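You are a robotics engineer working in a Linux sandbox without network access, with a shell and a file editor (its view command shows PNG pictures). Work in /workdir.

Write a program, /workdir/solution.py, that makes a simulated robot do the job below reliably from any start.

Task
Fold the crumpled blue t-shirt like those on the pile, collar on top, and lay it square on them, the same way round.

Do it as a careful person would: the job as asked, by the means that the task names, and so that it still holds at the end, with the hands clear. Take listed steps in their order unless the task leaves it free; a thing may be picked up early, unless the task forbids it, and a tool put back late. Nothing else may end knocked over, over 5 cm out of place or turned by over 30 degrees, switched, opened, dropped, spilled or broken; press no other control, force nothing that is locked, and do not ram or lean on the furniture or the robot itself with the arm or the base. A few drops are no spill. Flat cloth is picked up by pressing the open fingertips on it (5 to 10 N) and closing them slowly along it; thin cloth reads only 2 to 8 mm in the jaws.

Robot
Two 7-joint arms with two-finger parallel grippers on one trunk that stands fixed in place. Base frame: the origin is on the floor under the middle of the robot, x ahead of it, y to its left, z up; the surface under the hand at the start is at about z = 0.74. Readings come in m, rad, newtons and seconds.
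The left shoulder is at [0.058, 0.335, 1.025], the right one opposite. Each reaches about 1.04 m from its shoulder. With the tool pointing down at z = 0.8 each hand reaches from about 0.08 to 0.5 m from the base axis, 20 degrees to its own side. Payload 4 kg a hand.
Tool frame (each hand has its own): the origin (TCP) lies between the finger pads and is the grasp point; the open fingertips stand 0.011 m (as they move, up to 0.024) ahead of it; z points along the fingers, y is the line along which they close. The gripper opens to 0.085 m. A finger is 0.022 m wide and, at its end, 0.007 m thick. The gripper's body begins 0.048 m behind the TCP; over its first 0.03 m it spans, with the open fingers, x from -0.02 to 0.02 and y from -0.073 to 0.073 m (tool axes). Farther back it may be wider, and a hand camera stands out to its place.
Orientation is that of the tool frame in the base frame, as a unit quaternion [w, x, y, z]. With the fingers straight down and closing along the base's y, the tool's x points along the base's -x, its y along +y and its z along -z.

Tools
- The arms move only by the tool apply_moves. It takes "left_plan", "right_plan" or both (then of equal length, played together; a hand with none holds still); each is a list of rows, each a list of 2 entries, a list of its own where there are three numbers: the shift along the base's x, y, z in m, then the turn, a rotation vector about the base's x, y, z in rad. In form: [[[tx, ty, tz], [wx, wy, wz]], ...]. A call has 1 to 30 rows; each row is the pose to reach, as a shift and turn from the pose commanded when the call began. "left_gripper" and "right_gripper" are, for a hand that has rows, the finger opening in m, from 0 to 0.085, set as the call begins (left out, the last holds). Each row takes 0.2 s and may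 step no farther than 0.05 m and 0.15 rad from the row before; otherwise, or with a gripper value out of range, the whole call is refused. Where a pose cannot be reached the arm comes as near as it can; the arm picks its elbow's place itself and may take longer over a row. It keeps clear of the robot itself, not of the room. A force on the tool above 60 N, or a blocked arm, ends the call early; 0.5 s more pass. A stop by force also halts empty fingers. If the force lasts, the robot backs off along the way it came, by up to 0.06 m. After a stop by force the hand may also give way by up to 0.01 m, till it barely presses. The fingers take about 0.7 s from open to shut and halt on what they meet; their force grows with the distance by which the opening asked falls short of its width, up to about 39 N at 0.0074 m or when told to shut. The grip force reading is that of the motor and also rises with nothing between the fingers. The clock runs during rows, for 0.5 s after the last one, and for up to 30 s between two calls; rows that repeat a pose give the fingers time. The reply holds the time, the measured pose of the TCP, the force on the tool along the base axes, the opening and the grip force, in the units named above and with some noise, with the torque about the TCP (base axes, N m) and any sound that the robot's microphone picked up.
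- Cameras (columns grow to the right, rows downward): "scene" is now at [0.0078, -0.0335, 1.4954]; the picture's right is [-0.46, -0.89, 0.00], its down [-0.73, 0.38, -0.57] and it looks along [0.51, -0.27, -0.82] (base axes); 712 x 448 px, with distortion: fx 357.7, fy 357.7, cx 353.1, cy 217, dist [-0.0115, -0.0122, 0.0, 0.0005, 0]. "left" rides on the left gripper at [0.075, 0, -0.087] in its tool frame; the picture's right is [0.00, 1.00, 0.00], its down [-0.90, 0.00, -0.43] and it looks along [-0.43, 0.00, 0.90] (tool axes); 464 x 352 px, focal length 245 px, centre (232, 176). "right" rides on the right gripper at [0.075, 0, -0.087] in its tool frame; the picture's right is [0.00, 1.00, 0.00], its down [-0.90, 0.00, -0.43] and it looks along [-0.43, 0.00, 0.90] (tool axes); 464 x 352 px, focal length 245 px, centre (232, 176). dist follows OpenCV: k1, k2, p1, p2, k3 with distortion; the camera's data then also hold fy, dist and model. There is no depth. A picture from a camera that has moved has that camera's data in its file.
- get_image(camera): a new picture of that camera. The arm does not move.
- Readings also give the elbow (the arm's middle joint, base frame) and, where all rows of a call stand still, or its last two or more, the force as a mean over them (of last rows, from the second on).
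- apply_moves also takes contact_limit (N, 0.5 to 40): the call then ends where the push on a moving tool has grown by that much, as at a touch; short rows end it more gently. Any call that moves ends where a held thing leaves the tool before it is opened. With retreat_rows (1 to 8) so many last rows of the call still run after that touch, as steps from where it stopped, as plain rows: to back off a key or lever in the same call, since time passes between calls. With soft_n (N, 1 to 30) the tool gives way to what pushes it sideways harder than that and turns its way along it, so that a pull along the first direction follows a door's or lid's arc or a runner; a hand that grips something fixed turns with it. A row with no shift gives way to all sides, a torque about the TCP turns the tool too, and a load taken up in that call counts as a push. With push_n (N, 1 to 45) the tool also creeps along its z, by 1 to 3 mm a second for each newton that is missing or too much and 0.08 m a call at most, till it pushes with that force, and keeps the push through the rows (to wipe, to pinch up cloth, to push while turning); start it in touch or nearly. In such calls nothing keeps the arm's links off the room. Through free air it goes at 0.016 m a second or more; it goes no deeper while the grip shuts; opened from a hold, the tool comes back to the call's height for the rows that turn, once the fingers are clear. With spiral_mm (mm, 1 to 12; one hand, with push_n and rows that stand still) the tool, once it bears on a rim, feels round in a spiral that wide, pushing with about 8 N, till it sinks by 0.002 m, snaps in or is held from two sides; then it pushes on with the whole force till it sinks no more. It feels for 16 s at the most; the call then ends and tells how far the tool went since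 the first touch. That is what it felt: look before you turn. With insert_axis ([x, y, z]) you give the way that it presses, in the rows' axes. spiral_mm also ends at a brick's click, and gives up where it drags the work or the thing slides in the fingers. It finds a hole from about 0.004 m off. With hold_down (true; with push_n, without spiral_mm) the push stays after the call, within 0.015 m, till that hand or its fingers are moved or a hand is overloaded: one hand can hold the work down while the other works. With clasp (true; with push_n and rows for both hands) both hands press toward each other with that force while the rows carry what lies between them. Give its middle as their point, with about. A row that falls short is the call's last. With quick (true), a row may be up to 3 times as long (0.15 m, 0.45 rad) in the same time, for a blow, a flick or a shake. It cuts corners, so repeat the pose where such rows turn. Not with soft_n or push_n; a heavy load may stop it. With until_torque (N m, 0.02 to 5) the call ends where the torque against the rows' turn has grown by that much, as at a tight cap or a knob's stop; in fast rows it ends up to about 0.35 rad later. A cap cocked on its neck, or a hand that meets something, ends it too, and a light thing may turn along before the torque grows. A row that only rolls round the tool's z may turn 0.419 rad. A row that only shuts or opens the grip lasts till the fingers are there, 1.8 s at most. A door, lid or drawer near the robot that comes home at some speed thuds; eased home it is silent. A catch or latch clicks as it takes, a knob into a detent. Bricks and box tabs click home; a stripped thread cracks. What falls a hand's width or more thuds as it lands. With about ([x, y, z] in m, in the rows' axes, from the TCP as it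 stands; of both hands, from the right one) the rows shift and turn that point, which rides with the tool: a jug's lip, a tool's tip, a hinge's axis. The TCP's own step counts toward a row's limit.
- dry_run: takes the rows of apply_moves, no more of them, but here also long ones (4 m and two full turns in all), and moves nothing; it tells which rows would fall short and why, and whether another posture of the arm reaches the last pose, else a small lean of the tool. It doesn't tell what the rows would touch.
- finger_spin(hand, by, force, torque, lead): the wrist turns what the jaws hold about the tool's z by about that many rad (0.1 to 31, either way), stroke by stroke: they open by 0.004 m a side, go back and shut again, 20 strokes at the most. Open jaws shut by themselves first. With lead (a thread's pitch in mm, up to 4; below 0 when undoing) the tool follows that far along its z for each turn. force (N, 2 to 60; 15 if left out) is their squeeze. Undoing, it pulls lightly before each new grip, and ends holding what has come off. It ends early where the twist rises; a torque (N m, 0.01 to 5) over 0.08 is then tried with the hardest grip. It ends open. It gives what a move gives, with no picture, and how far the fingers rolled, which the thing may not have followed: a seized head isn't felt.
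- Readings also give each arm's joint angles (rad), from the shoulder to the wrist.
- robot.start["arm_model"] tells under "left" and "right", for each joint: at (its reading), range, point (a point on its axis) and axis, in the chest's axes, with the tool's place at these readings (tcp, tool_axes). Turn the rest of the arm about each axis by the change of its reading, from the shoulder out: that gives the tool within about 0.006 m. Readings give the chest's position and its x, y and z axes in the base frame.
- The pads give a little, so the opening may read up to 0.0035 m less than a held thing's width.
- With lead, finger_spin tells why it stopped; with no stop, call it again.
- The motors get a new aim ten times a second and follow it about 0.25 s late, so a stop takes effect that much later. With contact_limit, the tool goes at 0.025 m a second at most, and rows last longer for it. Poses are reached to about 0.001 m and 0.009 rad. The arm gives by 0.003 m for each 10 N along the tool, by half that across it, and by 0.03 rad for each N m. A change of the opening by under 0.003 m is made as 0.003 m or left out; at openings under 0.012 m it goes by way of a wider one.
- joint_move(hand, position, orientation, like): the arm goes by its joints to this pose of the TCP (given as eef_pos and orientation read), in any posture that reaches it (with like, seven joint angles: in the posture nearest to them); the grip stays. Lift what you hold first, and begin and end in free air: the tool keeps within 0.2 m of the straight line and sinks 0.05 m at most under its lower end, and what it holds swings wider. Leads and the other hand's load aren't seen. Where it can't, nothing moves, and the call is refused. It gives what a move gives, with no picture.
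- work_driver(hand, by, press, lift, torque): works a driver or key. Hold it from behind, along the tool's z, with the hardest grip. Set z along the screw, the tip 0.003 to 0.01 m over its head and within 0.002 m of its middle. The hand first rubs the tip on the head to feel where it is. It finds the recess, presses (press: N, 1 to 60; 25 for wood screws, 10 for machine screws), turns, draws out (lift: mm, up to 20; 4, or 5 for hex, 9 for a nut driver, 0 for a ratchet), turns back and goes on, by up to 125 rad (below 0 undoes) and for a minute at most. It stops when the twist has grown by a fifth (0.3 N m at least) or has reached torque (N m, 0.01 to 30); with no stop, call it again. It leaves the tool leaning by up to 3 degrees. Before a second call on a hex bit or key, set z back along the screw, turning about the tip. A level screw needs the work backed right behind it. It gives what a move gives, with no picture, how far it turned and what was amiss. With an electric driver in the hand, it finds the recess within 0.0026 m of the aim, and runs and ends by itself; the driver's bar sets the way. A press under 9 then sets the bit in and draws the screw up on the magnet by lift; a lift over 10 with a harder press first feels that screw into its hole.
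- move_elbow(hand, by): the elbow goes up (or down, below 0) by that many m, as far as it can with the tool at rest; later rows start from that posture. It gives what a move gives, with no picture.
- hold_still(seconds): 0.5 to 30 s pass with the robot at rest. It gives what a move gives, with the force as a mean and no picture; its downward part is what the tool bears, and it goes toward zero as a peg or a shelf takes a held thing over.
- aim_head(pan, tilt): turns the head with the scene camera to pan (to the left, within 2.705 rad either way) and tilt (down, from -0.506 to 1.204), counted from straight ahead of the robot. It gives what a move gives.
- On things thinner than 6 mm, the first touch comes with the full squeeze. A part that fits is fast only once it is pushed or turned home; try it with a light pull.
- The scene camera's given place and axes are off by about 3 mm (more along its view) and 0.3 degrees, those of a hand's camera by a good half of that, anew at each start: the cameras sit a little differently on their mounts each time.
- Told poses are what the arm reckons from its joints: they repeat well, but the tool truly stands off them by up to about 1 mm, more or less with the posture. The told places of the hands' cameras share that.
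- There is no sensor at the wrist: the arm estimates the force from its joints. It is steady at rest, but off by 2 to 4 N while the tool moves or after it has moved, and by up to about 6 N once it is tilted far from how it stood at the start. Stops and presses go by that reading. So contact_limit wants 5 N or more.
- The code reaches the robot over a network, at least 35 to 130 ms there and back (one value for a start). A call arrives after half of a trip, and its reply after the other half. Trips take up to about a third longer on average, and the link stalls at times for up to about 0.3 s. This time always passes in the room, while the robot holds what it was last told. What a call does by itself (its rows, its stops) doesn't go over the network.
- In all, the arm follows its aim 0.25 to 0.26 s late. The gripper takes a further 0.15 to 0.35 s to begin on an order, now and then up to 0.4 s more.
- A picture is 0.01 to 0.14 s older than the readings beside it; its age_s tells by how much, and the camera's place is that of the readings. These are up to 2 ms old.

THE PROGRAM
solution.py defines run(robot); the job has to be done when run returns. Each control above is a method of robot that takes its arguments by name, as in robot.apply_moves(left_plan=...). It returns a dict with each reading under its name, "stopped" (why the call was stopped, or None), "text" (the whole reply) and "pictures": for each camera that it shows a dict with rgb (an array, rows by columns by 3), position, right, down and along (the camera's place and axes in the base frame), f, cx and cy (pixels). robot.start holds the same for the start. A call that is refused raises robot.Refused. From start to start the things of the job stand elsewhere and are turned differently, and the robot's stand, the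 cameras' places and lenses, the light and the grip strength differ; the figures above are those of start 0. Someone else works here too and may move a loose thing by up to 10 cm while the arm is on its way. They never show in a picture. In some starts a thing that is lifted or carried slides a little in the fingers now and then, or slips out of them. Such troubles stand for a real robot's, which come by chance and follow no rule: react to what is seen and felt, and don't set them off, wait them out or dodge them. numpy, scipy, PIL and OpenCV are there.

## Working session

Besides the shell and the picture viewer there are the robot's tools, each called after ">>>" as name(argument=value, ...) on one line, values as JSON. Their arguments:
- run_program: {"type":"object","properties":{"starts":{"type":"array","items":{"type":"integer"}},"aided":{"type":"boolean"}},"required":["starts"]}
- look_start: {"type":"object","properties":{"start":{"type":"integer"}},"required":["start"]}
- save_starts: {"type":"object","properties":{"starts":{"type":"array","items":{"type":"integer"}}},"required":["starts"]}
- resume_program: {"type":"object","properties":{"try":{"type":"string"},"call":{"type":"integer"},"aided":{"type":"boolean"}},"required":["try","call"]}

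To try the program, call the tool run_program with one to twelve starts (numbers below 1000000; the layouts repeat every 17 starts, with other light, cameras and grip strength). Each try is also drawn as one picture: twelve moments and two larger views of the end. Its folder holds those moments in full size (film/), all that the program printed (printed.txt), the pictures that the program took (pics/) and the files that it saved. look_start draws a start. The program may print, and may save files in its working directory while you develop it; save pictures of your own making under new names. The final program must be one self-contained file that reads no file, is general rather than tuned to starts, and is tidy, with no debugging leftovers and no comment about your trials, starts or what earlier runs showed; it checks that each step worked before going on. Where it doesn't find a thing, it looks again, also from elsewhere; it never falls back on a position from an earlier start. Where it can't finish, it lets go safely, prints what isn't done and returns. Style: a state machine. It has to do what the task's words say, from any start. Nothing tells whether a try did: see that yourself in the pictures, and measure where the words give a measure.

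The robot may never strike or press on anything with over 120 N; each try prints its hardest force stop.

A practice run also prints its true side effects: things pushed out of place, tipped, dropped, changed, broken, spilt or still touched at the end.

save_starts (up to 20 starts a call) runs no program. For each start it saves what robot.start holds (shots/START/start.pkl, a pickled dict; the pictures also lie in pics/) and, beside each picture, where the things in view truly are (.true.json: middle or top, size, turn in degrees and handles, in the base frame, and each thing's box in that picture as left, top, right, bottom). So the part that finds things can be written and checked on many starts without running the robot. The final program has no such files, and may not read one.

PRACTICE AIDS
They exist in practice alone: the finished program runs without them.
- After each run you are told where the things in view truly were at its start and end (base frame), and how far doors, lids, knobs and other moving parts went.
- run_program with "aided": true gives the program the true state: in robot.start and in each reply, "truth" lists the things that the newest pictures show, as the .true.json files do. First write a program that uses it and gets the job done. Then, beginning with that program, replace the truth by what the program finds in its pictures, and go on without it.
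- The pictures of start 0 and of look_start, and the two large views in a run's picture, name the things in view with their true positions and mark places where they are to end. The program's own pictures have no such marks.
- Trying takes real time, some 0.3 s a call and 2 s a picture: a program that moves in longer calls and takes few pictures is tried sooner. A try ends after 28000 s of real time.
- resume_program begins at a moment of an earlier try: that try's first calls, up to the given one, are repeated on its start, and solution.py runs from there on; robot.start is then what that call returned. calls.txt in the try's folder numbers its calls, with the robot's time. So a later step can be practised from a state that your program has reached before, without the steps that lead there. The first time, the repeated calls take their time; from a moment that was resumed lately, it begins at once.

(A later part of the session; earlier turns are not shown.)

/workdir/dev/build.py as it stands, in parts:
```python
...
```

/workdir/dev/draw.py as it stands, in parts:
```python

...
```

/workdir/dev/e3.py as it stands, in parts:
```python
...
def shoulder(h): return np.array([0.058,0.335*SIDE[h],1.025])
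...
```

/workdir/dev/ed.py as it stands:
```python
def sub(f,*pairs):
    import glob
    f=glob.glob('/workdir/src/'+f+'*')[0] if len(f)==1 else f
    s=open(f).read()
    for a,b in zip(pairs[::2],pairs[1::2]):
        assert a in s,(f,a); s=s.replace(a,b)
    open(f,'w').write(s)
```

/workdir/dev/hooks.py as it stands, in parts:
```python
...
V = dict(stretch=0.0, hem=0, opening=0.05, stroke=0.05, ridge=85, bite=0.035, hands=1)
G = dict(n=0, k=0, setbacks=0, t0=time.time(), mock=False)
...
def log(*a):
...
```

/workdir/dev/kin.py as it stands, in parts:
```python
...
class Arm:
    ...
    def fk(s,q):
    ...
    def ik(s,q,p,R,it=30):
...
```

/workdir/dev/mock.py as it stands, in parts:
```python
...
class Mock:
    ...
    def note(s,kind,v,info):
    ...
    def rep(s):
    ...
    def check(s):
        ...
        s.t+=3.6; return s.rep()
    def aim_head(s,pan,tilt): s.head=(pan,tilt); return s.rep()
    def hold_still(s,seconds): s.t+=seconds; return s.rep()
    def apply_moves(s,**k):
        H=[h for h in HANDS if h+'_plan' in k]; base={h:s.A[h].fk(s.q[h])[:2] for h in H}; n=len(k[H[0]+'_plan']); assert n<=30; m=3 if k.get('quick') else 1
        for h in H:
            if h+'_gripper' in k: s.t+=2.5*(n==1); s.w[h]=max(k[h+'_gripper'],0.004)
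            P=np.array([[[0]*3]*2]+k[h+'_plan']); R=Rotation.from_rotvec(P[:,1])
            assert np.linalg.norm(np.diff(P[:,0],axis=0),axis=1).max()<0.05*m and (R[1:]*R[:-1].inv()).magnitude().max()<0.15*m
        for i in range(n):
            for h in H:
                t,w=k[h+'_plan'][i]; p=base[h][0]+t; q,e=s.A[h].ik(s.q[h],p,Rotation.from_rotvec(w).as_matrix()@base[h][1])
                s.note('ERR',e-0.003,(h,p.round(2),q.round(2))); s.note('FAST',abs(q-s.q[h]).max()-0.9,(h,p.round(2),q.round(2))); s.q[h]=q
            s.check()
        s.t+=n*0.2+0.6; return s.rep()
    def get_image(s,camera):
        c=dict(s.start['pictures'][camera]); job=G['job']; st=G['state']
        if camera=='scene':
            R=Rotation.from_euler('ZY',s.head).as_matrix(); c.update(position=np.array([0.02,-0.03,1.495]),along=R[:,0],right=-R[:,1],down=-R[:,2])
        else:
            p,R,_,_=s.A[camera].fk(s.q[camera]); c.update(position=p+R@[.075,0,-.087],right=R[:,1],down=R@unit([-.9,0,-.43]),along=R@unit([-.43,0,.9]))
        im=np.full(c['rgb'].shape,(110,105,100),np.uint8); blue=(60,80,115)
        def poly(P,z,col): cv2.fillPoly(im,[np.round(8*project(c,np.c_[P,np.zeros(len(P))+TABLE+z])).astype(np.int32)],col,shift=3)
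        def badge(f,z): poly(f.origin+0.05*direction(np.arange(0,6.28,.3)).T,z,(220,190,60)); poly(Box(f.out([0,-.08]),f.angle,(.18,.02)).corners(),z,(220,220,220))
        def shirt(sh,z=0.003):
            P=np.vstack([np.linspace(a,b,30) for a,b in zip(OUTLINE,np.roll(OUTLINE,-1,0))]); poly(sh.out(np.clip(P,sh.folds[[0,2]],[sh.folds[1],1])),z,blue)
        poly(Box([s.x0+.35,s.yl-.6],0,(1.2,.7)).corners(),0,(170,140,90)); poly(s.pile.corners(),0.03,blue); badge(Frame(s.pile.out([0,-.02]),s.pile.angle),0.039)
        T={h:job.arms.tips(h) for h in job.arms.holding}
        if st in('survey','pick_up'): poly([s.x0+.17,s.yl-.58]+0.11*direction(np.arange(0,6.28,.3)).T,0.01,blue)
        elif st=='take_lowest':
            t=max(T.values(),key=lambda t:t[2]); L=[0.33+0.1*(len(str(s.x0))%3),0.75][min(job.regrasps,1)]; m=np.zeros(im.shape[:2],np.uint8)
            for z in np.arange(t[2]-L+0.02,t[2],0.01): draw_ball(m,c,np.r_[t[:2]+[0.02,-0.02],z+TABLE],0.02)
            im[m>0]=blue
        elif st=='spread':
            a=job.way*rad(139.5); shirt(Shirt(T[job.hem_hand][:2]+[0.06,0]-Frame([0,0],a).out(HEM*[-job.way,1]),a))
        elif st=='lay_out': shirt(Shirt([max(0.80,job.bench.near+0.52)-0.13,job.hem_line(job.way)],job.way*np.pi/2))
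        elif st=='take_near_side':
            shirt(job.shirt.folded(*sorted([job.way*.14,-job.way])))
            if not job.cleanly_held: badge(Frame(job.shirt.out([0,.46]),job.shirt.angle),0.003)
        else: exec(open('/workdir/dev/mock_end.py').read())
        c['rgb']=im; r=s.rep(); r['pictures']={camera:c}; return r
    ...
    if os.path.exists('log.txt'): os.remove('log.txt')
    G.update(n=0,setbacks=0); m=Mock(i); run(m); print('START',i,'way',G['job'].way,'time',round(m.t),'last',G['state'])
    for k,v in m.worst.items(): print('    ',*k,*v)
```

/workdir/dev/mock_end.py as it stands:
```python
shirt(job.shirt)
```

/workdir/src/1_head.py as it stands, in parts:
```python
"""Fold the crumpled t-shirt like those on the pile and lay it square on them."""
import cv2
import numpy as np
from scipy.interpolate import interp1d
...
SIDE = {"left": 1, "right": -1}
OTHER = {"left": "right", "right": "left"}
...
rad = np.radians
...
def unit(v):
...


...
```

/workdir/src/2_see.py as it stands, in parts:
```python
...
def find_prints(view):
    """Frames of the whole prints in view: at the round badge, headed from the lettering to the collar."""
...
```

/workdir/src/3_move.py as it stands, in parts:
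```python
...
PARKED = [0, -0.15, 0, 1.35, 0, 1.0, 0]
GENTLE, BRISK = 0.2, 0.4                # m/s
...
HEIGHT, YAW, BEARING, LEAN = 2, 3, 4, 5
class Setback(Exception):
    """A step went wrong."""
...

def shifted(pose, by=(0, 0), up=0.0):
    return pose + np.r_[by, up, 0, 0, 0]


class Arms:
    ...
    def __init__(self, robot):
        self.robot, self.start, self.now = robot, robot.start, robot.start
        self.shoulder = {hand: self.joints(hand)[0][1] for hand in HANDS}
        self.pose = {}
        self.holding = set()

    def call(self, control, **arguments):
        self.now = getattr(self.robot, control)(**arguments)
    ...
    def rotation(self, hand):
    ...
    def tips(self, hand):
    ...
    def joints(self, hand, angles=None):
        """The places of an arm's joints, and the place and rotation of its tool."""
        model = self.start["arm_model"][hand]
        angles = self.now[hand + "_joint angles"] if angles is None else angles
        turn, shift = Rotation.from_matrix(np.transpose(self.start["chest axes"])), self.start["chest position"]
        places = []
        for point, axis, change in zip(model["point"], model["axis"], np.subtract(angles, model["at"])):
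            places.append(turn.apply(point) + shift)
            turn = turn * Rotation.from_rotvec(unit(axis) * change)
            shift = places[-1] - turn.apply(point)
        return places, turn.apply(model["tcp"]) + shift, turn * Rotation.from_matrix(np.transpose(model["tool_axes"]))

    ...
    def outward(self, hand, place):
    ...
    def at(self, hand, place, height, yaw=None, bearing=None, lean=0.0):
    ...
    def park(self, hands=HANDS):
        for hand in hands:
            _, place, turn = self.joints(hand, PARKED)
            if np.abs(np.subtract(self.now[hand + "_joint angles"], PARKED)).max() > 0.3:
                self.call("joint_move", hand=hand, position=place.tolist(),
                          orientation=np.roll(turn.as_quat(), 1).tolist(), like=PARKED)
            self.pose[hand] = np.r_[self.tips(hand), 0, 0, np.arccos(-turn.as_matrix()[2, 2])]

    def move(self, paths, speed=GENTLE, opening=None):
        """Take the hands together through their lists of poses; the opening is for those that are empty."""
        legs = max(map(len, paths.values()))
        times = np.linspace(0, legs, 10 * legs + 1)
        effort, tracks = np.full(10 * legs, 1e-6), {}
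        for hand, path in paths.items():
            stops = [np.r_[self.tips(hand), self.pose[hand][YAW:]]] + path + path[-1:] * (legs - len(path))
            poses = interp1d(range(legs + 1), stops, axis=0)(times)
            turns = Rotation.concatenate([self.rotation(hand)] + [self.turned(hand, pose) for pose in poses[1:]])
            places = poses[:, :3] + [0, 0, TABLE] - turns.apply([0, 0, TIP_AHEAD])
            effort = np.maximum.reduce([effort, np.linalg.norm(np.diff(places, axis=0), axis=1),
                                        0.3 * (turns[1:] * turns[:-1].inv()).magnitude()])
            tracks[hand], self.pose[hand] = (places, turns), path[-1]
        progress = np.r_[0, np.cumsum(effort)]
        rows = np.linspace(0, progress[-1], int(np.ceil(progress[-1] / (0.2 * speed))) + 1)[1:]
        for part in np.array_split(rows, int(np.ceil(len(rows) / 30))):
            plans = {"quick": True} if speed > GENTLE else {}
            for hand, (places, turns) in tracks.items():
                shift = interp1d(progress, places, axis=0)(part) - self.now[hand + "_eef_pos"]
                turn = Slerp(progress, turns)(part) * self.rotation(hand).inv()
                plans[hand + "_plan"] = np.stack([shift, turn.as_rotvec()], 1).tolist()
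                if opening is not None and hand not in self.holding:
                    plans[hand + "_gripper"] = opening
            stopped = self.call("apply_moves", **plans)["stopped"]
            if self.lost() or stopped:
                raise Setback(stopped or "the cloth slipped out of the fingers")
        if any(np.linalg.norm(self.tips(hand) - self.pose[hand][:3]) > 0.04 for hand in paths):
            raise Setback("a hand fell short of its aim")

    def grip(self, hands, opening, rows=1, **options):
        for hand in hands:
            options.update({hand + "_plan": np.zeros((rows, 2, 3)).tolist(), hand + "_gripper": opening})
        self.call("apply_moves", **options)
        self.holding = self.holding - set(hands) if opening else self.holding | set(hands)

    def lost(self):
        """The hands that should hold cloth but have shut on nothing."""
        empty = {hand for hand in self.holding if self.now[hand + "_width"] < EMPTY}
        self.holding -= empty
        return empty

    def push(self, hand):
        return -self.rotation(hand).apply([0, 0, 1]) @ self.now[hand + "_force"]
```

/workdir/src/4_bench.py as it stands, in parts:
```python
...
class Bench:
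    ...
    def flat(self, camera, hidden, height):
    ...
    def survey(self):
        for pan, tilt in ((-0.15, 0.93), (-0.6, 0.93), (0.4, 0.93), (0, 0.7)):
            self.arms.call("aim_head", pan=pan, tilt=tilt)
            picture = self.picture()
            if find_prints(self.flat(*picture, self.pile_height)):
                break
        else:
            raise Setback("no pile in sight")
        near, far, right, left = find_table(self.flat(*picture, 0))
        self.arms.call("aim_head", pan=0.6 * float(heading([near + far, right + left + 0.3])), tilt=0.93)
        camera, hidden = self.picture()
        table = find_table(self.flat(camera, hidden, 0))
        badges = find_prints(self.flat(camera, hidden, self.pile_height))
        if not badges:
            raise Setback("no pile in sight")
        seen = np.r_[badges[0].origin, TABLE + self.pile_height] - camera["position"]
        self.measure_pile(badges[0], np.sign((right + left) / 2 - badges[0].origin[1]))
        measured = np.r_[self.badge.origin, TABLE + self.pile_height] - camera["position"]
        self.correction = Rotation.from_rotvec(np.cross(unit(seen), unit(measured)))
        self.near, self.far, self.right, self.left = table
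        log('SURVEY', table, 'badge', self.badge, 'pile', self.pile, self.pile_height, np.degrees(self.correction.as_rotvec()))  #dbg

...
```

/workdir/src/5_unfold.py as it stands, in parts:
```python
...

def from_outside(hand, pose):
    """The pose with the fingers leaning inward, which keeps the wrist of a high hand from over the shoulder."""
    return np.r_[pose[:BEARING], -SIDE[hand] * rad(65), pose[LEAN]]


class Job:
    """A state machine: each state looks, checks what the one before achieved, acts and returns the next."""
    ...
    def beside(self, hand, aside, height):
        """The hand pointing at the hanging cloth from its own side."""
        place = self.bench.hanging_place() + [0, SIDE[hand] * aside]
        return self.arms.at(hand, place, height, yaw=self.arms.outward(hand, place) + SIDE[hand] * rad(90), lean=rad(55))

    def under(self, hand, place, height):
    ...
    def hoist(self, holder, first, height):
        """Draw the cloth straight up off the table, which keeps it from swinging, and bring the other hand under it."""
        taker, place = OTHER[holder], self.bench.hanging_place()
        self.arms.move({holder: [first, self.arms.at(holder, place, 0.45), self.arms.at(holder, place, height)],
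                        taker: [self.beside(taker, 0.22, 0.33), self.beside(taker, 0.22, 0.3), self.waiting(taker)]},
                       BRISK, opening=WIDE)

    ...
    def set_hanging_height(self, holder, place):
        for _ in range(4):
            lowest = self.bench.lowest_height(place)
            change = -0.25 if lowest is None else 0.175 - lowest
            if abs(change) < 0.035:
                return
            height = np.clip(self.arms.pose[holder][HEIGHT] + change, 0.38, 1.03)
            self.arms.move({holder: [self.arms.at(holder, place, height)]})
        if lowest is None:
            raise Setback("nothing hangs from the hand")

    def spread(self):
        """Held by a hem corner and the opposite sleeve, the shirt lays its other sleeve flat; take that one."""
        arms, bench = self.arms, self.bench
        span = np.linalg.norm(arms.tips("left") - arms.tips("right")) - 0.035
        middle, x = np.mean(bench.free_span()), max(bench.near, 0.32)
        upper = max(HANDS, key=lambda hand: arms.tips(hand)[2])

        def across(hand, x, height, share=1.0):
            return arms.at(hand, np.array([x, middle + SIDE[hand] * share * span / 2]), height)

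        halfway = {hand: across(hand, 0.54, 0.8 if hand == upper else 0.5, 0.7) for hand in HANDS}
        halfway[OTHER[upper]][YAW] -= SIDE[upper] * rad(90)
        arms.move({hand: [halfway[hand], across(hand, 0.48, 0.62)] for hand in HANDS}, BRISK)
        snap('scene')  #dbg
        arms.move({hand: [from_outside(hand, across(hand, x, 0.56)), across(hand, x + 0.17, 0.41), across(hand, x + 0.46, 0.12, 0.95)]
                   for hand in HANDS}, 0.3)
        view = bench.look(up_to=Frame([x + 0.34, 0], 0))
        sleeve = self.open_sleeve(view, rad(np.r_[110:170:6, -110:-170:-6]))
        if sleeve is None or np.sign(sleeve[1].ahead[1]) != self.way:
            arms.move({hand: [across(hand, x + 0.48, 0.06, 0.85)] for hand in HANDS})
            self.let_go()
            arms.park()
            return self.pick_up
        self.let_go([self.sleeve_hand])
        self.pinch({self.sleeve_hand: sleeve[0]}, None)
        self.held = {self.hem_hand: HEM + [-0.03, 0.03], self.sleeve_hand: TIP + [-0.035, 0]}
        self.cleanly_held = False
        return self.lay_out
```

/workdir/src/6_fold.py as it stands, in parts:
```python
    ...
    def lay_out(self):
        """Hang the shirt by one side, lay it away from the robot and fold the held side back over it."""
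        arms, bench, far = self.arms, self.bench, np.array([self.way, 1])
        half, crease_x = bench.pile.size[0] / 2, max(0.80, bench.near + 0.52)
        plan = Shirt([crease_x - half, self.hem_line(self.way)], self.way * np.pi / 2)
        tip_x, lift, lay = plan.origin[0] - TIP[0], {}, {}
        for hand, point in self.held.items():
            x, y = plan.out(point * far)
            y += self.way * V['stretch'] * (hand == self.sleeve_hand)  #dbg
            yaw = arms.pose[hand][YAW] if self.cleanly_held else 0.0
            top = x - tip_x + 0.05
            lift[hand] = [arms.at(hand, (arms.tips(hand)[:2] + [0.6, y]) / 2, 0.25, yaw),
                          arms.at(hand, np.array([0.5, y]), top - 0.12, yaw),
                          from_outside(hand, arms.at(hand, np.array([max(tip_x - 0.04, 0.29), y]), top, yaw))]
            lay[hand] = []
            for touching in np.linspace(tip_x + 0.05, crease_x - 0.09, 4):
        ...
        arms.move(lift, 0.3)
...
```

```bash
cd /workdir/dev; python - <<'E'
from ed import sub
sub('5','from_outside(hand, across(hand, x, 0.56))','across(hand, x, 0.56)','''def from_outside(hand, pose):
    """The pose with the fingers leaning inward, which keeps the wrist of a high hand from over the shoulder."""
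    return np.r_[pose[:BEARING], -SIDE[hand] * rad(65), pose[LEAN]]


''','')
sub('6','from_outside(hand, arms.at(hand, np.array([max(tip_x - 0.04, 0.29), y]), top, yaw))','arms.at(hand, np.array([max(tip_x - 0.04, 0.30), y]), top, yaw)','max(0.80, bench.near + 0.52)','max(0.81, bench.near + 0.52)')
sub('3','''        for part in np.array_split(rows, int(np.ceil(len(rows) / 30))):
            plans = {"quick": True} if speed > GENTLE else {}
            for hand, (places, turns) in tracks.items():
                shift = interp1d(progress, places, axis=0)(part) - self.now[hand + "_eef_pos"]
                turn = Slerp(progress, turns)(part) * self.rotation(hand).inv()
''','''        self.play({hand: (interp1d(progress, places, axis=0)(rows), Slerp(progress, turns)(rows))
                   for hand, (places, turns) in tracks.items()}, speed > GENTLE, opening)
        if any(np.linalg.norm(self.tips(hand) - self.pose[hand][:3]) > 0.04 for hand in paths):
            raise Setback("a hand fell short of its aim")

    def play(self, tracks, quick, opening):
        """Run the rows, pausing wherever an elbow would swing out to raise it again."""
        done, count = 0, len(next(iter(tracks.values()))[0])
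        while done < count:
            end = min(count, done + 30)
            for hand, (places, turns) in tracks.items():
                if self.tidy_rows(hand, places[done:end], turns[done:end]) < end - done:
                    self.raise_elbow(hand)
                    end = min(end, done + max(3, self.tidy_rows(hand, places[done:end], turns[done:end])))
            part, done = slice(done, end), end
            plans = {"quick": True} if quick else {}
            for hand, (places, turns) in tracks.items():
                shift, turn = places[part] - self.now[hand + "_eef_pos"], turns[part] * self.rotation(hand).inv()
''','''                raise Setback(stopped or "the cloth slipped out of the fingers")
        if any(np.linalg.norm(self.tips(hand) - self.pose[hand][:3]) > 0.04 for hand in paths):
            raise Setback("a hand fell short of its aim")
''','''                raise Setback(stopped or "the cloth slipped out of the fingers")

    def tidy_rows(self, hand, places, turns):
        """For how many rows the elbow stays up and off the wall if the joints move as little as they can."""
        angles = np.array(self.now[hand + "_joint angles"])
        for row, (place, turn) in enumerate(zip(places, turns)):
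            for _ in range(3):
                joints, axes, tool, attitude_now = self.joints(hand, angles)
                effect = np.r_[np.cross(axes, tool - joints).T, 0.3 * axes.T]
                error = np.r_[place - tool, 0.3 * (turn * attitude_now.inv()).as_rotvec()]
                angles = angles + effect.T @ np.linalg.solve(effect @ effect.T + 4e-4 * np.eye(6), error)
            if swivel(joints) > rad(12 if joints[3, 1] < self.wall + 0.12 else 35):
                return row
        return len(places)

    def raise_elbow(self, hand):
        if swivel(self.joints(hand)[0]) > rad(8):
            log('   swivel', hand, np.degrees(swivel(self.joints(hand)[0])))  #dbg
            with suppress(self.robot.Refused):
                self.call("move_elbow", hand=hand, by=0.15)
            log('   swivel', hand, np.degrees(swivel(self.joints(hand)[0])), self.now[hand + "_joint angles"])  #dbg
''','''        places = []
''','''        places, axes = [], []
''','''            turn = turn * Rotation.from_rotvec(unit''','''            axes.append(turn.apply(unit(axis)))
            turn = turn * Rotation.from_rotvec(unit''','''        return places, turn.apply(model["tcp"]) + shift, turn * Rotation.from_matrix(np.transpose(model["tool_axes"]))''',
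'''        tool = Rotation.from_matrix(np.transpose(model["tool_axes"]))
        return np.array(places), np.array(axes), turn.apply(model["tcp"]) + shift, turn * tool''',
"The places of an arm's joints,","The places and axes of an arm's joints,",'_, place, turn = self.joints(hand, PARKED)','place, turn = self.joints(hand, PARKED)[2:]',
'''        self.holding = set()
''','''        self.holding = set()
        self.wall = -np.inf
''','''def shifted(''','''def swivel(joints):
    """How far the elbow has swung out of the upright plane through shoulder and wrist."""
    arm = joints[5] - joints[1]
    if np.linalg.norm(arm[:2]) < 0.2:
        return 0.0
    return np.arccos(np.clip(unit(np.cross(arm, joints[3] - joints[1])) @ unit(np.cross(arm, [0, 0, 1])), -1, 1))


def shifted(''')
sub('1','import cv2\n','from contextlib import suppress\n\nimport cv2\n')
sub('4','''        badges = find_prints(self.flat(camera''','''        self.arms.wall = table[2]
        badges = find_prints(self.flat(camera''')
sub('mock.py','''    def aim_head''','''    def move_elbow(s,hand,by):
        A=s.A[hand]; q=s.q[hand]; p,R,P,ax=A.fk(q); s.hist.append(G['state'][:6]+hand[0])
        for _ in range(80):
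            _,_,P,ax=A.fk(q); n=np.linalg.svd(np.r_[np.cross(ax,p-P).T,ax.T])[2][-1]
            c=max((A.ik(q+k*0.05*n,p,R)[0] for k in(1,-1)),key=lambda c:A.fk(c)[2][3,2])
            if A.fk(c)[2][3,2]<=P[3,2]: break
            q=c
        s.q[hand]=q; s.t+=1.5; return s.rep()
    def aim_head''',"'last',G['state'])","'last',G['state'],*m.hist)",'max(0.80,job','max(0.81,job')
E
cd ..; python dev/build.py dev; (python dev/mock.py "{}" 0 1 2 3 4 5 6 7 8 9 10 11 12 13 14 15 16 > /tmp/a.txt &  python dev/mock.py "dict(hands=2,hem=2,ridge=45)" 0 1 2 3 4 5 6 7 8 9 10 11 12 13 14 15 16 > /tmp/b.txt; wait); cat /tmp/a.txt; echo; cat /tmp/b.txt
```

```text
1204 lines
START 0 way 1 time 222 last check take_ll
START 1 way 1 time 222 last check take_ll
START 2 way 1 time 232 last check take_ll take_lr take_lr take_lr
     take_lowest WALL<5cm 0.081 35 [ 0.4  -0.49  1.21  0.05]
START 3 way 1 time 223 last check take_ll fold_hr
START 4 way -1 time 228 last check spreadr spreadr spreadr spreadr fold_hl
     lay_out HEAD 0.042 56 right
     fold_hem LOW 0.001 88 right
START 5 way -1 time 238 last check surveyr take_lr take_ll checkr
START 6 way 1 time 224 last check take_ll take_lr
START 7 way -1 time 224 last check spreadr spreadr
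START 8 way -1 time 223 last check take_lr
START 9 way -1 time 223 last check take_lr
START 10 way -1 time 229 last check spreadr spreadr spreadr spreadr spreadr
     lay_out HEAD 0.048 58 right
START 11 way -1 time 230 last check spreadr spreadr spreadr spreadr spreadr
     lay_out HEAD 0.012 58 right
START 12 way 1 time 222 last check take_ll
START 13 way -1 time 229 last check spreadr spreadr spreadr spreadr lay_our
     lay_out HEAD 0.045 58 right
START 14 way -1 time 227 last check spreadr spreadr spreadr spreadr
     lay_out HEAD 0.032 56 right
START 15 way 1 time 222 last check take_ll
START 16 way 1 time 225 last check spreadl spreadl fold_hr
     lay_out HEAD 0.027 53 left
     fold_hem LOW 0.004 87 left

START 0 way 1 time 234 last check take_ll turn_or turn_or
     turn_over ARMS<3cm 0.0 104 [2, 3]
START 1 way 1 time 235 last check take_ll turn_or turn_or
     turn_over ARMS<3cm 0.001 104 [2, 3]
START 2 way 1 time 245 last check take_ll take_lr take_lr take_lr turn_or turn_or
     take_lowest WALL<5cm 0.081 35 [ 0.4  -0.49  1.21  0.05]
START 3 way 1 time 235 last check take_ll fold_hr turn_or turn_or
     turn_over ARMS<3cm 0.0 105 [2, 3]
START 4 way -1 time 241 last check spreadr spreadr spreadr spreadr fold_hl turn_ol turn_ol
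     lay_out HEAD 0.042 56 right
     fold_hem LOW 0.001 88 right
     turn_over ARMS<3cm 0.001 109 [3, 2]
START 5 way -1 time 251 last check surveyr take_lr take_ll turn_ol turn_ol checkr
     turn_over ARMS<3cm 0.002 108 [3, 2]
START 6 way 1 time 235 last check take_ll take_lr turn_or
     turn_over ARMS<3cm 0.003 104 [2, 3]
START 7 way -1 time 239 last check spreadr spreadr fold_hl turn_ol turn_ol
     turn_over ARMS<3cm 0.001 107 [3, 2]
START 8 way -1 time 236 last check take_lr turn_ol turn_ol
     turn_over ARMS<3cm 0.001 104 [3, 2]
START 9 way -1 time 234 last check take_lr turn_ol
     turn_over ARMS<3cm 0.004 102 [3, 2]
START 10 way -1 time 242 last check spreadr spreadr spreadr spreadr spreadr turn_ol turn_ol
     lay_out HEAD 0.048 58 right
     turn_over ARMS<3cm 0.002 110 [3, 2]
START 11 way -1 time 243 last check spreadr spreadr spreadr spreadr spreadr turn_ol turn_ol
     lay_out HEAD 0.012 58 right
     turn_over ARMS<3cm 0.001 110 [3, 2]
START 12 way 1 time 235 last check take_ll turn_or turn_or
START 13 way -1 time 242 last check spreadr spreadr spreadr spreadr lay_our turn_ol turn_ol
     lay_out HEAD 0.045 58 right
     turn_over ARMS<3cm 0.002 110 [3, 2]
START 14 way -1 time 240 last check spreadr spreadr spreadr spreadr turn_ol turn_ol
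     lay_out HEAD 0.032 56 right
     turn_over ARMS<3cm 0.0 108 [3, 2]
START 15 way 1 time 234 last check take_ll turn_or turn_or
     turn_over ARMS<3cm 0.001 104 [2, 3]
START 16 way 1 time 235 last check spreadl spreadl fold_hr turn_or
     lay_out HEAD 0.027 53 left
     fold_hem LOW 0.004 87 left
     turn_over ARMS<3cm 0.002 105 [2, 3]
```

```bash
cd /workdir/dev; python - <<'E'
from ed import sub
sub('mock.py',"s.q[h]=q\n            s.check()","s.q[h]=q\n                if V.get('trace')==(G['state'],h): P=s.A[h].fk(q)[2]; print(G['n']+1,p.round(2),q.round(2),'elbow',P[3].round(2),'wrist',P[5].round(2),round(np.degrees(swivel(P))))\n            s.check()")
E
python mock.py "dict(trace=('take_lowest','right'))" 2 | head -64; python mock.py "dict(trace=('spread','right'))" 10 | head -50
```

```text
22 [0.53 0.19 1.41] [ 0.55  0.31 -0.47  0.98  0.3   0.7  -0.15] elbow [ 0.17 -0.27  1.43] wrist [ 0.34 -0.02  1.52] 13
22 [0.53 0.19 1.37] [ 0.56  0.33 -0.47  0.98  0.3   0.77 -0.15] elbow [ 0.18 -0.26  1.42] wrist [ 0.35 -0.01  1.51] 13
22 [0.53 0.19 1.33] [ 0.57  0.36 -0.47  0.99  0.3   0.82 -0.15] elbow [ 0.19 -0.26  1.42] wrist [ 0.36 -0.    1.5 ] 14
22 [0.53 0.2  1.29] [ 0.58  0.41 -0.46  0.98  0.3   0.89 -0.15] elbow [ 0.2  -0.24  1.41] wrist [0.37 0.01 1.48] 15
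22 [0.53 0.2  1.25] [ 0.59  0.44 -0.45  0.99  0.31  0.92 -0.16] elbow [ 0.21 -0.24  1.41] wrist [0.38 0.02 1.46] 15
28 [0.53 0.2  1.22] [ 0.6   0.47 -0.45  0.99  0.31  0.95 -0.16] elbow [ 0.22 -0.23  1.4 ] wrist [0.39 0.03 1.45] 16
28 [0.53 0.2  1.2 ] [ 0.61  0.51 -0.44  0.99  0.32  0.98 -0.16] elbow [ 0.23 -0.22  1.39] wrist [0.4  0.05 1.43] 16
28 [0.53 0.18 1.18] [ 0.63  0.51 -0.39  0.99  0.27  1.02 -0.36] elbow [ 0.23 -0.22  1.39] wrist [0.4  0.04 1.43] 14
28 [0.53 0.17 1.17] [ 0.64  0.51 -0.34  0.99  0.23  1.06 -0.58] elbow [ 0.23 -0.21  1.39] wrist [0.41 0.04 1.42] 13
28 [0.53 0.15 1.16] [ 0.65  0.51 -0.29  0.99  0.19  1.11 -0.8 ] elbow [ 0.23 -0.21  1.39] wrist [0.42 0.03 1.42] 11
28 [0.53 0.13 1.14] [ 0.64  0.46 -0.24  1.13  0.15  1.   -1.02] elbow [ 0.21 -0.23  1.4 ] wrist [0.41 0.02 1.4 ] 8
28 [0.53 0.12 1.13] [ 0.62  0.35 -0.2   1.4   0.12  0.7  -1.22] elbow [ 0.18 -0.25  1.42] wrist [ 0.39 -0.02  1.37] 6
28 [0.53 0.1  1.12] [ 0.62  0.28 -0.15  1.64  0.09  0.4  -1.42] elbow [ 0.16 -0.27  1.43] wrist [ 0.36 -0.05  1.33] 3
28 [0.53 0.09 1.1 ] [ 0.66  0.24 -0.07  1.85  0.04  0.1  -1.59] elbow [ 0.14 -0.27  1.43] wrist [ 0.34 -0.08  1.28] 2
29 [0.53 0.09 1.1 ] [ 0.66  0.24 -0.07  1.85  0.04  0.1  -1.59] elbow [ 0.14 -0.27  1.43] wrist [ 0.34 -0.08  1.28] 2
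31 [0.53 0.01 1.09] [ 0.57  0.15 -0.06  2.01  0.04  0.02 -1.59] elbow [ 0.12 -0.3   1.44] wrist [ 0.32 -0.14  1.27] 1
31 [ 0.53 -0.02  1.08] [ 0.48  0.12 -0.11  2.08  0.04 -0.02 -1.59] elbow [ 0.11 -0.31  1.44] wrist [ 0.31 -0.16  1.26] 1
31 [ 0.53 -0.02  1.08] [ 0.48  0.13 -0.11  2.08  0.04 -0.03 -1.59] elbow [ 0.11 -0.31  1.44] wrist [ 0.32 -0.16  1.25] 1
31 [ 0.53 -0.02  1.07] [ 0.48  0.14 -0.11  2.08  0.04 -0.03 -1.59] elbow [ 0.11 -0.31  1.44] wrist [ 0.32 -0.16  1.25] 1
31 [ 0.53 -0.02  1.07] [ 0.48  0.14 -0.1   2.09  0.04 -0.03 -1.59] elbow [ 0.11 -0.31  1.44] wrist [ 0.32 -0.16  1.25] 1
31 [ 0.53 -0.02  1.07] [ 0.48  0.15 -0.1   2.08  0.04 -0.02 -1.59] elbow [ 0.12 -0.31  1.44] wrist [ 0.32 -0.16  1.25] 1
31 [ 0.53 -0.02  1.06] [ 0.49  0.15 -0.1   2.09  0.04 -0.03 -1.59] elbow [ 0.12 -0.31  1.44] wrist [ 0.32 -0.16  1.25] 1
31 [ 0.53 -0.02  1.06] [ 0.49  0.16 -0.09  2.09  0.04 -0.03 -1.59] elbow [ 0.12 -0.3   1.44] wrist [ 0.32 -0.16  1.24] 1
31 [ 0.53 -0.02  1.05] [ 0.5   0.17 -0.09  2.09  0.04 -0.03 -1.59] elbow [ 0.12 -0.3   1.44] wrist [ 0.32 -0.16  1.24] 1
31 [ 0.52 -0.01  1.03] [ 0.05  0.26 -0.56  2.08  0.06 -0.03 -1.68] elbow [ 0.17 -0.33  1.43] wrist [ 0.34 -0.17  1.23] 9
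31 [ 0.52 -0.01  1.  ] [-0.15  0.39 -0.79  2.07  0.04 -0.03 -1.73] elbow [ 0.21 -0.36  1.42] wrist [ 0.36 -0.18  1.2 ] 18
33 [0.51 0.   0.97] [-0.1   0.46 -0.68  2.07  1.25 -0.14 -3.05] elbow [ 0.24 -0.36  1.4 ] wrist [ 0.38 -0.19  1.18] 18
33 [0.51 0.01 0.94] [-0.19  0.61 -0.77  2.07  1.19 -0.19 -3.05] elbow [ 0.29 -0.38  1.37] wrist [ 0.4  -0.2   1.14] 25
33 [0.5  0.02 0.91] [-0.29  0.81 -0.87  2.05  1.18 -0.22 -3.05] elbow [ 0.35 -0.42  1.32] wrist [ 0.42 -0.22  1.09] 35
35 [0.5  0.03 0.88] [-0.42  1.14 -1.18  1.97  1.19  0.11 -3.05] elbow [ 0.4  -0.49  1.21] wrist [ 0.45 -0.22  1.06] 58
40 [0.52 0.06 0.89] [-0.09  0.85 -0.65  1.87 -1.42  0.38 -0.68] elbow [ 0.37 -0.37  1.31] wrist [ 0.47 -0.19  1.07] 28
40 [0.54 0.09 0.9 ] [ 0.    0.85 -0.59  1.76 -1.33  0.4  -0.84] elbow [ 0.37 -0.34  1.3 ] wrist [ 0.49 -0.16  1.07] 26
40 [0.55 0.13 0.9 ] [ 0.09  0.87 -0.55  1.67 -1.28  0.4  -0.95] elbow [ 0.38 -0.31  1.3 ] wrist [ 0.51 -0.12  1.08] 24
40 [0.56 0.16 0.9 ] [ 0.19  0.89 -0.52  1.59 -1.25  0.39 -1.04] elbow [ 0.38 -0.28  1.29] wrist [ 0.51 -0.09  1.08] 23
40 [0.56 0.19 0.91] [ 0.27  0.9  -0.46  1.51 -1.21  0.4  -1.15] elbow [ 0.38 -0.25  1.29] wrist [ 0.52 -0.06  1.09] 21
40 [0.56 0.19 0.95] [ 0.31  0.82 -0.39  1.49 -1.14  0.47 -1.29] elbow [ 0.35 -0.24  1.31] wrist [ 0.52 -0.06  1.12] 17
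41 [0.56 0.19 0.95] [ 0.31  0.82 -0.39  1.49 -1.14  0.47 -1.29] elbow [ 0.35 -0.24  1.31] wrist [ 0.52 -0.06  1.12] 17
START 2 way 1 time 232 last check take_ll take_lr take_lr take_lr
     take_lowest WALL<5cm 0.081 35 [ 0.4  -0.49  1.21  0.05]
34 [ 0.52 -0.07  1.64] [-1.66  0.08 -2.26  0.97  0.16  0.63 -0.07] elbow [ 0.04 -0.36  1.44] wrist [ 0.25 -0.22  1.63] 6
34 [ 0.52 -0.12  1.62] [-1.71  0.14 -2.36  0.98  0.38  0.78 -0.2 ] elbow [ 0.04 -0.38  1.44] wrist [ 0.24 -0.24  1.64] 0
34 [ 0.52 -0.19  1.6 ] [-1.77  0.19 -2.42  0.97  0.5   0.93 -0.25] elbow [ 0.03 -0.4   1.44] wrist [ 0.23 -0.27  1.65] 0
34 [ 0.52 -0.26  1.58] [-1.84  0.22 -2.43  0.97  0.56  1.05 -0.27] elbow [ 0.02 -0.41  1.44] wrist [ 0.22 -0.3   1.65] 0
34 [ 0.52 -0.33  1.55] [-1.89  0.24 -2.39  0.98  0.59  1.12 -0.28] elbow [ 0.01 -0.42  1.43] wrist [ 0.23 -0.33  1.65] 0
34 [ 0.51 -0.36  1.53] [-1.9   0.24 -2.34  0.97  0.57  1.22 -0.27] elbow [ 0.01 -0.41  1.43] wrist [ 0.23 -0.34  1.65] 0
34 [ 0.5  -0.37  1.5 ] [-1.91  0.24 -2.31  0.97  0.55  1.3  -0.26] elbow [ 0.01 -0.41  1.44] wrist [ 0.23 -0.35  1.65] 0
34 [ 0.49 -0.39  1.47] [-1.9   0.22 -2.23  0.96  0.5   1.39 -0.25] elbow [ 0.02 -0.41  1.44] wrist [ 0.24 -0.36  1.65] 0
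34 [ 0.48 -0.41  1.44] [-1.88  0.21 -2.14  0.97  0.46  1.46 -0.23] elbow [ 0.02 -0.4   1.44] wrist [ 0.26 -0.37  1.64] 28
34 [ 0.48 -0.43  1.41] [-1.82  0.18 -1.97  0.96  0.37  1.53 -0.19] elbow [ 0.03 -0.39  1.44] wrist [ 0.27 -0.38  1.64] 24
34 [ 0.47 -0.45  1.38] [-1.71  0.15 -1.75  0.96  0.3   1.58 -0.16] elbow [ 0.04 -0.39  1.44] wrist [ 0.29 -0.4   1.63] 20
36 [ 0.43 -0.45  1.35] [-2.32  0.   -1.95  0.97 -0.03  1.72  0.06] elbow [ 0.05 -0.32  1.45] wrist [ 0.3  -0.41  1.62] 3
36 [ 0.4  -0.45  1.32] [-2.41 -0.06 -1.88  0.98 -0.12  1.85  0.15] elbow [ 0.07 -0.3   1.44] wrist [ 0.31 -0.42  1.61] 11
36 [ 0.44 -0.45  1.28] [-2.67 -0.28 -1.81  0.96 -0.4   1.9   0.35] elbow [ 0.16 -0.26  1.43] wrist [ 0.38 -0.43  1.58] 34
38 [ 0.48 -0.45  1.24] [-3.05 -0.26 -2.49  0.97 -0.21  1.79  0.2 ] elbow [ 0.17 -0.3   1.43] wrist [ 0.43 -0.43  1.55] 18
38 [ 0.53 -0.45  1.21] [-3.05 -0.36 -2.45  0.97 -0.28  1.73  0.24] elbow [ 0.21 -0.3   1.42] wrist [ 0.48 -0.44  1.51] 22
38 [ 0.57 -0.45  1.17] [-3.05 -0.46 -2.43  0.96 -0.35  1.66  0.27] elbow [ 0.25 -0.3   1.4 ] wrist [ 0.52 -0.44  1.47] 26
38 [ 0.61 -0.45  1.13] [-3.05 -0.55 -2.43  0.96 -0.4   1.57  0.28] elbow [ 0.28 -0.29  1.38] wrist [ 0.56 -0.43  1.43] 28
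38 [ 0.65 -0.44  1.09] [-3.05 -0.65 -2.41  0.94 -0.47  1.51  0.29] elbow [ 0.31 -0.29  1.36] wrist [ 0.59 -0.43  1.39] 31
38 [ 0.69 -0.44  1.04] [-3.05 -0.76 -2.36  0.88 -0.57  1.46  0.31] elbow [ 0.35 -0.29  1.33] wrist [ 0.63 -0.43  1.35] 35
38 [ 0.73 -0.44  1.  ] [-3.05 -0.87 -2.32  0.82 -0.67  1.42  0.32] elbow [ 0.38 -0.29  1.29] wrist [ 0.66 -0.43  1.31] 39
38 [ 0.77 -0.44  0.96] [-3.05 -0.98 -2.26  0.76 -0.79  1.36  0.34] elbow [ 0.41 -0.28  1.25] wrist [ 0.69 -0.42  1.26] 44
38 [ 0.81 -0.43  0.92] [-3.05 -1.09 -2.19  0.71 -0.91  1.29  0.35] elbow [ 0.43 -0.28  1.22] wrist [ 0.71 -0.42  1.22] 49
38 [ 0.85 -0.43  0.88] [-3.05 -1.21 -2.07  0.63 -1.1   1.24  0.36] elbow [ 0.45 -0.28  1.17] wrist [ 0.74 -0.42  1.17] 58
40 [ 0.85 -0.43  0.88] [-3.05 -1.21 -2.07  0.63 -1.1   1.24  0.36] elbow [ 0.45 -0.28  1.17] wrist [ 0.74 -0.42  1.17] 58
42 [ 0.85 -0.43  0.92] [-3.03 -1.14 -2.09  0.69 -1.06  1.21  0.38] elbow [ 0.44 -0.27  1.2 ] wrist [ 0.72 -0.41  1.2 ] 55
42 [ 0.85 -0.43  0.96] [-3.   -1.07 -2.08  0.76 -1.07  1.17  0.42] elbow [ 0.43 -0.26  1.22] wrist [ 0.7  -0.41  1.23] 54
42 [ 0.85 -0.43  1.  ] [-2.98 -1.01 -2.07  0.81 -1.07  1.14  0.45] elbow [ 0.41 -0.26  1.24] wrist [ 0.69 -0.41  1.26] 54
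44 [ 0.8  -0.38  0.98] [-3.01 -0.93 -2.4   0.79 -0.69  1.23  0.17] elbow [ 0.39 -0.27  1.27] wrist [ 0.69 -0.38  1.27] 36
44 [ 0.75 -0.33  0.96] [-2.94 -0.95 -2.39  0.77 -0.65  1.41 -0.01] elbow [ 0.39 -0.24  1.27] wrist [ 0.7  -0.33  1.27] 38
44 [ 0.71 -0.28  0.94] [-2.85 -0.98 -2.37  0.77 -0.62  1.54 -0.19] elbow [ 0.39 -0.21  1.26] wrist [ 0.7  -0.28  1.25] 39
46 [ 0.66 -0.23  0.92] [-2.96 -0.81 -3.04  1.04 -0.08  1.3  -0.58] elbow [ 0.36 -0.26  1.32] wrist [ 0.66 -0.23  1.23] 6
46 [ 0.61 -0.18  0.9 ] [-2.85 -0.74 -3.01  1.24 -0.1   1.17 -0.75] elbow [ 0.33 -0.23  1.34] wrist [ 0.61 -0.18  1.21] 6
46 [ 0.56 -0.13  0.88] [-2.72 -0.69 -2.99  1.4  -0.11  1.06 -0.93] elbow [ 0.3  -0.2   1.35] wrist [ 0.56 -0.13  1.19] 7
46 [ 0.51 -0.08  0.86] [-2.58 -0.68 -2.96  1.51 -0.14  0.97 -1.12] elbow [ 0.27 -0.17  1.35] wrist [ 0.51 -0.08  1.17] 7
46 [ 0.47 -0.03  0.84] [-2.43 -0.68 -2.94  1.59 -0.16  0.89 -1.32] elbow [ 0.25 -0.14  1.35] wrist [ 0.47 -0.03  1.15] 8
47 [ 0.47 -0.03  0.82] [-2.43 -0.72 -2.95  1.61 -0.17  0.83 -1.31] elbow [ 0.26 -0.13  1.34] wrist [ 0.47 -0.03  1.13] 8
47 [ 0.47 -0.03  0.79] [-2.44 -0.77 -2.96  1.63 -0.18  0.77 -1.3 ] elbow [ 0.27 -0.13  1.33] wrist [ 0.47 -0.03  1.1 ] 8
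47 [ 0.47 -0.03  0.76] [-2.44 -0.81 -2.97  1.64 -0.19  0.71 -1.29] elbow [ 0.28 -0.12  1.31] wrist [ 0.47 -0.03  1.07] 8
48 [ 0.47 -0.03  0.76] [-2.44 -0.81 -2.97  1.64 -0.19  0.71 -1.29] elbow [ 0.28 -0.12  1.31] wrist [ 0.47 -0.03  1.07] 8
48 [ 0.47 -0.03  0.76] [-2.44 -0.81 -2.97  1.64 -0.19  0.71 -1.29] elbow [ 0.28 -0.12  1.31] wrist [ 0.47 -0.03  1.07] 8
49 [ 0.47 -0.03  0.76] [-2.44 -0.81 -2.97  1.64 -0.19  0.71 -1.29] elbow [ 0.28 -0.12  1.31] wrist [ 0.47 -0.03  1.07] 8
START 10 way -1 time 229 last check spreadr spreadr spreadr spreadr spreadr
     lay_out HEAD 0.048 58 right
```

```bash
cd /workdir/dev; python - <<'E'
from ed import sub
sub('5','''        return self.arms.at(hand, place, height, yaw=self.arms.outward(hand, place) + SIDE[hand] * rad(90), lean=rad(55))
''','''        return self.arms.at(hand, place, height, yaw=0.0, bearing=-SIDE[hand] * rad(80), lean=rad(40))

    def aloft(self, hand, place, height):
        across = abs(place[1] - self.arms.shoulder[hand][1])
        return self.arms.at(hand, place, height, bearing=-SIDE[hand] * rad(np.interp(across, [0.35, 0.55], [75, 50])),
                            lean=rad(30))
''','self.arms.at(holder, place, 0.45), self.arms.at(holder, place, height)','self.aloft(holder, place, 0.45), self.aloft(holder, place, height)',
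'[self.arms.at(holder, place, height)]','[self.aloft(holder, place, height)]',
'''        halfway[OTHER[upper]][YAW] -= SIDE[upper] * rad(90)
''','''        halfway[OTHER[upper]][YAW:LEAN] = 0, SIDE[upper] * rad(45)
''')
sub('3','''            if swivel(joints) > rad(12 if joints[3, 1] < self.wall + 0.12 else 35):
                return row
''','''            if swivel(joints) > rad(12 if joints[3, 1] < self.wall + 0.12 else 35) or abs(angles[2]) > 1.2:
                return row
''','''        if swivel(self.joints(hand)[0]) > rad(8):''','''        """Raise the elbow, unless the upper arm is so upright that this would wind up the shoulder."""
        if swivel(self.joints(hand)[0]) > rad(8) and abs(self.now[hand + "_joint angles"][1]) > 0.35:''')
sub('mock.py',"            s.check()\n        s.t+=n","            s.check(); [s.note('WOUND',abs(s.q[h][::2]).max()-2.7,(h,s.q[h].round(2))) for h in H]\n        s.t+=n",
"L=[0.33+0.1*(len(str(s.x0))%3),0.75][min(job.regrasps,1)]","L=([0.33+0.1*(len(str(s.x0))%3)]+[0.62]*V.get('extra',0)+[0.75]*9)[job.regrasps]")
E
cat > mockall.sh <<'E'
cd /workdir; python dev/build.py dev >/dev/null; (python dev/mock.py "$1" $(seq 0 16) > /tmp/a.txt 2>&1 &  python dev/mock.py "$2" $(seq 0 16) > /tmp/b.txt 2>&1; wait); cat /tmp/a.txt; echo; cat /tmp/b.txt
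E
sed -i "s/    for k,v in m.worst.items(): print/    for k,v in m.worst.items():\n        if v[0]>0.006: print/" mock.py; bash mockall.sh "dict(hem=1,ridge=0)" "dict(hands=2,hem=2,ridge=45,extra=3)"
```

```text
("apply_moves", **plans)["stopped"]
              ~~~~~~~~~^^^^^^^^^^^^^^^^^^^^^^^^
  File "/workdir/solution.py", line 1166, in _call
    t = time.time(); r = self.now = getattr(self.robot, control)(**kw); G['n'] += 1
                                    ~~~~~~~~~~~~~~~~~~~~~~~~~~~~^^^^^^
  File "/workdir/dev/mock.py", line 48, in apply_moves
    assert np.linalg.norm(np.diff(P[:,0],axis=0),axis=1).max()<0.05*m and (R[1:]*R[:-1].inv()).magnitude().max()<0.15*m
           ^^^^^^^^^^^^^^^^^^^^^^^^^^^^^^^^^^^^^^^^^^^^^^^^^^^^^^^^^^^^^^^^^^^^^^^^^^^^^^^^^^^^^^^^^^^^^^^^^^^^^^^^^^^^
AssertionError

START 0 way 1 time 183 last fold_hem fold_hr fold_hr
     fold_hem WOUND 0.354 92 ('right', array([ 1.33,  1.08,  0.95,  1.28,  1.74, -0.76, -3.05]))
     fold_hem ERR 0.06 92 ('right', array([0.55, 0.28, 0.84]), array([ 1.33,  1.08,  0.95,  1.28,  1.74, -0.76, -3.05]))
START 1 way 1 time 221 last check fold_hr
START 2 way 1 time 226 last check take_lr fold_hr fold_hr
START 3 way 1 time 218 last check
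START 4 way -1 time 219 last check pick_ul
START 5 way -1 time 234 last check surveyr pick_ul fold_hl checkr
START 6 way 1 time 220 last check fold_hr
START 7 way -1 time 220 last check pick_ul
("apply_moves", **plans)["stopped"]
              ~~~~~~~~~^^^^^^^^^^^^^^^^^^^^^^^^
  File "/workdir/solution.py", line 1166, in _call
    t = time.time(); r = self.now = getattr(self.robot, control)(**kw); G['n'] += 1
                                    ~~~~~~~~~~~~~~~~~~~~~~~~~~~~^^^^^^
  File "/workdir/dev/mock.py", line 48, in apply_moves
    assert np.linalg.norm(np.diff(P[:,0],axis=0),axis=1).max()<0.05*m and (R[1:]*R[:-1].inv()).magnitude().max()<0.15*m
           ^^^^^^^^^^^^^^^^^^^^^^^^^^^^^^^^^^^^^^^^^^^^^^^^^^^^^^^^^^^^^^^^^^^^^^^^^^^^^^^^^^^^^^^^^^^^^^^^^^^^^^^^^^^^
AssertionError

START 8 way -1 time 186 last fold_hem pick_ul fold_hl fold_hl
     fold_hem WOUND 0.354 93 ('left', array([ 1.32,  1.08,  0.94,  1.27,  1.74, -0.76, -3.05]))
     fold_hem ERR 0.061 93 ('left', array([ 0.55, -0.28,  0.84]), array([ 1.32,  1.08,  0.94,  1.27,  1.74, -0.76, -3.05]))
START 9 way -1 time 223 last check pick_ul fold_hl
START 10 way -1 time 220 last check pick_ul
START 11 way -1 time 220 last check pick_ul
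("apply_moves", **plans)["stopped"]
              ~~~~~~~~~^^^^^^^^^^^^^^^^^^^^^^^^
  File "/workdir/solution.py", line 1166, in _call
    t = time.time(); r = self.now = getattr(self.robot, control)(**kw); G['n'] += 1
                                    ~~~~~~~~~~~~~~~~~~~~~~~~~~~~^^^^^^
  File "/workdir/dev/mock.py", line 48, in apply_moves
    assert np.linalg.norm(np.diff(P[:,0],axis=0),axis=1).max()<0.05*m and (R[1:]*R[:-1].inv()).magnitude().max()<0.15*m
           ^^^^^^^^^^^^^^^^^^^^^^^^^^^^^^^^^^^^^^^^^^^^^^^^^^^^^^^^^^^^^^^^^^^^^^^^^^^^^^^^^^^^^^^^^^^^^^^^^^^^^^^^^^^^
AssertionError

START 12 way 1 time 185 last fold_hem fold_hr fold_hr fold_hr
     fold_hem WOUND 0.354 93 ('right', array([ 1.32,  1.08,  0.94,  1.28,  1.74, -0.75, -3.05]))
     fold_hem ERR 0.06 93 ('right', array([0.55, 0.28, 0.84]), array([ 1.32,  1.08,  0.94,  1.28,  1.74, -0.75, -3.05]))
START 13 way -1 time 220 last check pick_ul
START 14 way -1 time 220 last check pick_ul
START 15 way 1 time 220 last check fold_hr
START 16 way 1 time 219 last check

START 0 way 1 time 280 last check take_lr turn_or turn_or
     turn_over WOUND 0.077 138 ('left', array([ 1.19,  1.12,  0.19,  0.68, -0.17,  1.18, -2.78]))
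START 1 way 1 time 282 last check take_lr lay_oul turn_or turn_or
START 2 way 1 time 285 last check take_lr spreadl turn_or turn_or
     turn_over WOUND 0.064 142 ('left', array([ 1.13,  0.69, -0.04,  1.61,  0.04,  0.84, -2.76]))
START 3 way 1 time 284 last check take_lr fold_hr turn_or turn_or
     fold_hem WOUND 0.354 124 ('right', array([ 0.89,  0.94, -0.05,  0.93, -3.05, -0.78,  2.97]))
START 4 way -1 time 284 last check pick_ul lay_oul fold_hl turn_ol turn_ol
START 5 way -1 time 293 last check surveyr pick_ul lay_our turn_ol turn_ol checkr
START 6 way 1 time 279 last check lay_oul turn_or
     turn_over WOUND 0.181 137 ('left', array([ 1.18,  0.85,  0.02,  1.03, -0.01,  1.26, -2.88]))
START 7 way -1 time 282 last check pick_ul fold_hl turn_ol turn_ol
START 8 way -1 time 282 last check pick_ul turn_ol turn_ol
START 9 way -1 time 280 last check pick_ul turn_ol
START 10 way -1 time 281 last check pick_ul turn_ol turn_ol
START 11 way -1 time 283 last check pick_ul lay_oul turn_ol turn_ol
START 12 way 1 time 281 last check take_lr turn_or turn_or
     turn_over WOUND 0.084 138 ('left', array([ 1.18,  1.06,  0.15,  0.7 , -0.13,  1.25, -2.78]))
START 13 way -1 time 280 last check pick_ul turn_ol turn_ol
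START 14 way -1 time 282 last check pick_ul lay_oul turn_ol turn_ol
START 15 way 1 time 280 last check take_lr turn_or turn_or
START 16 way 1 time 280 last check spreadr fold_hr turn_or
```

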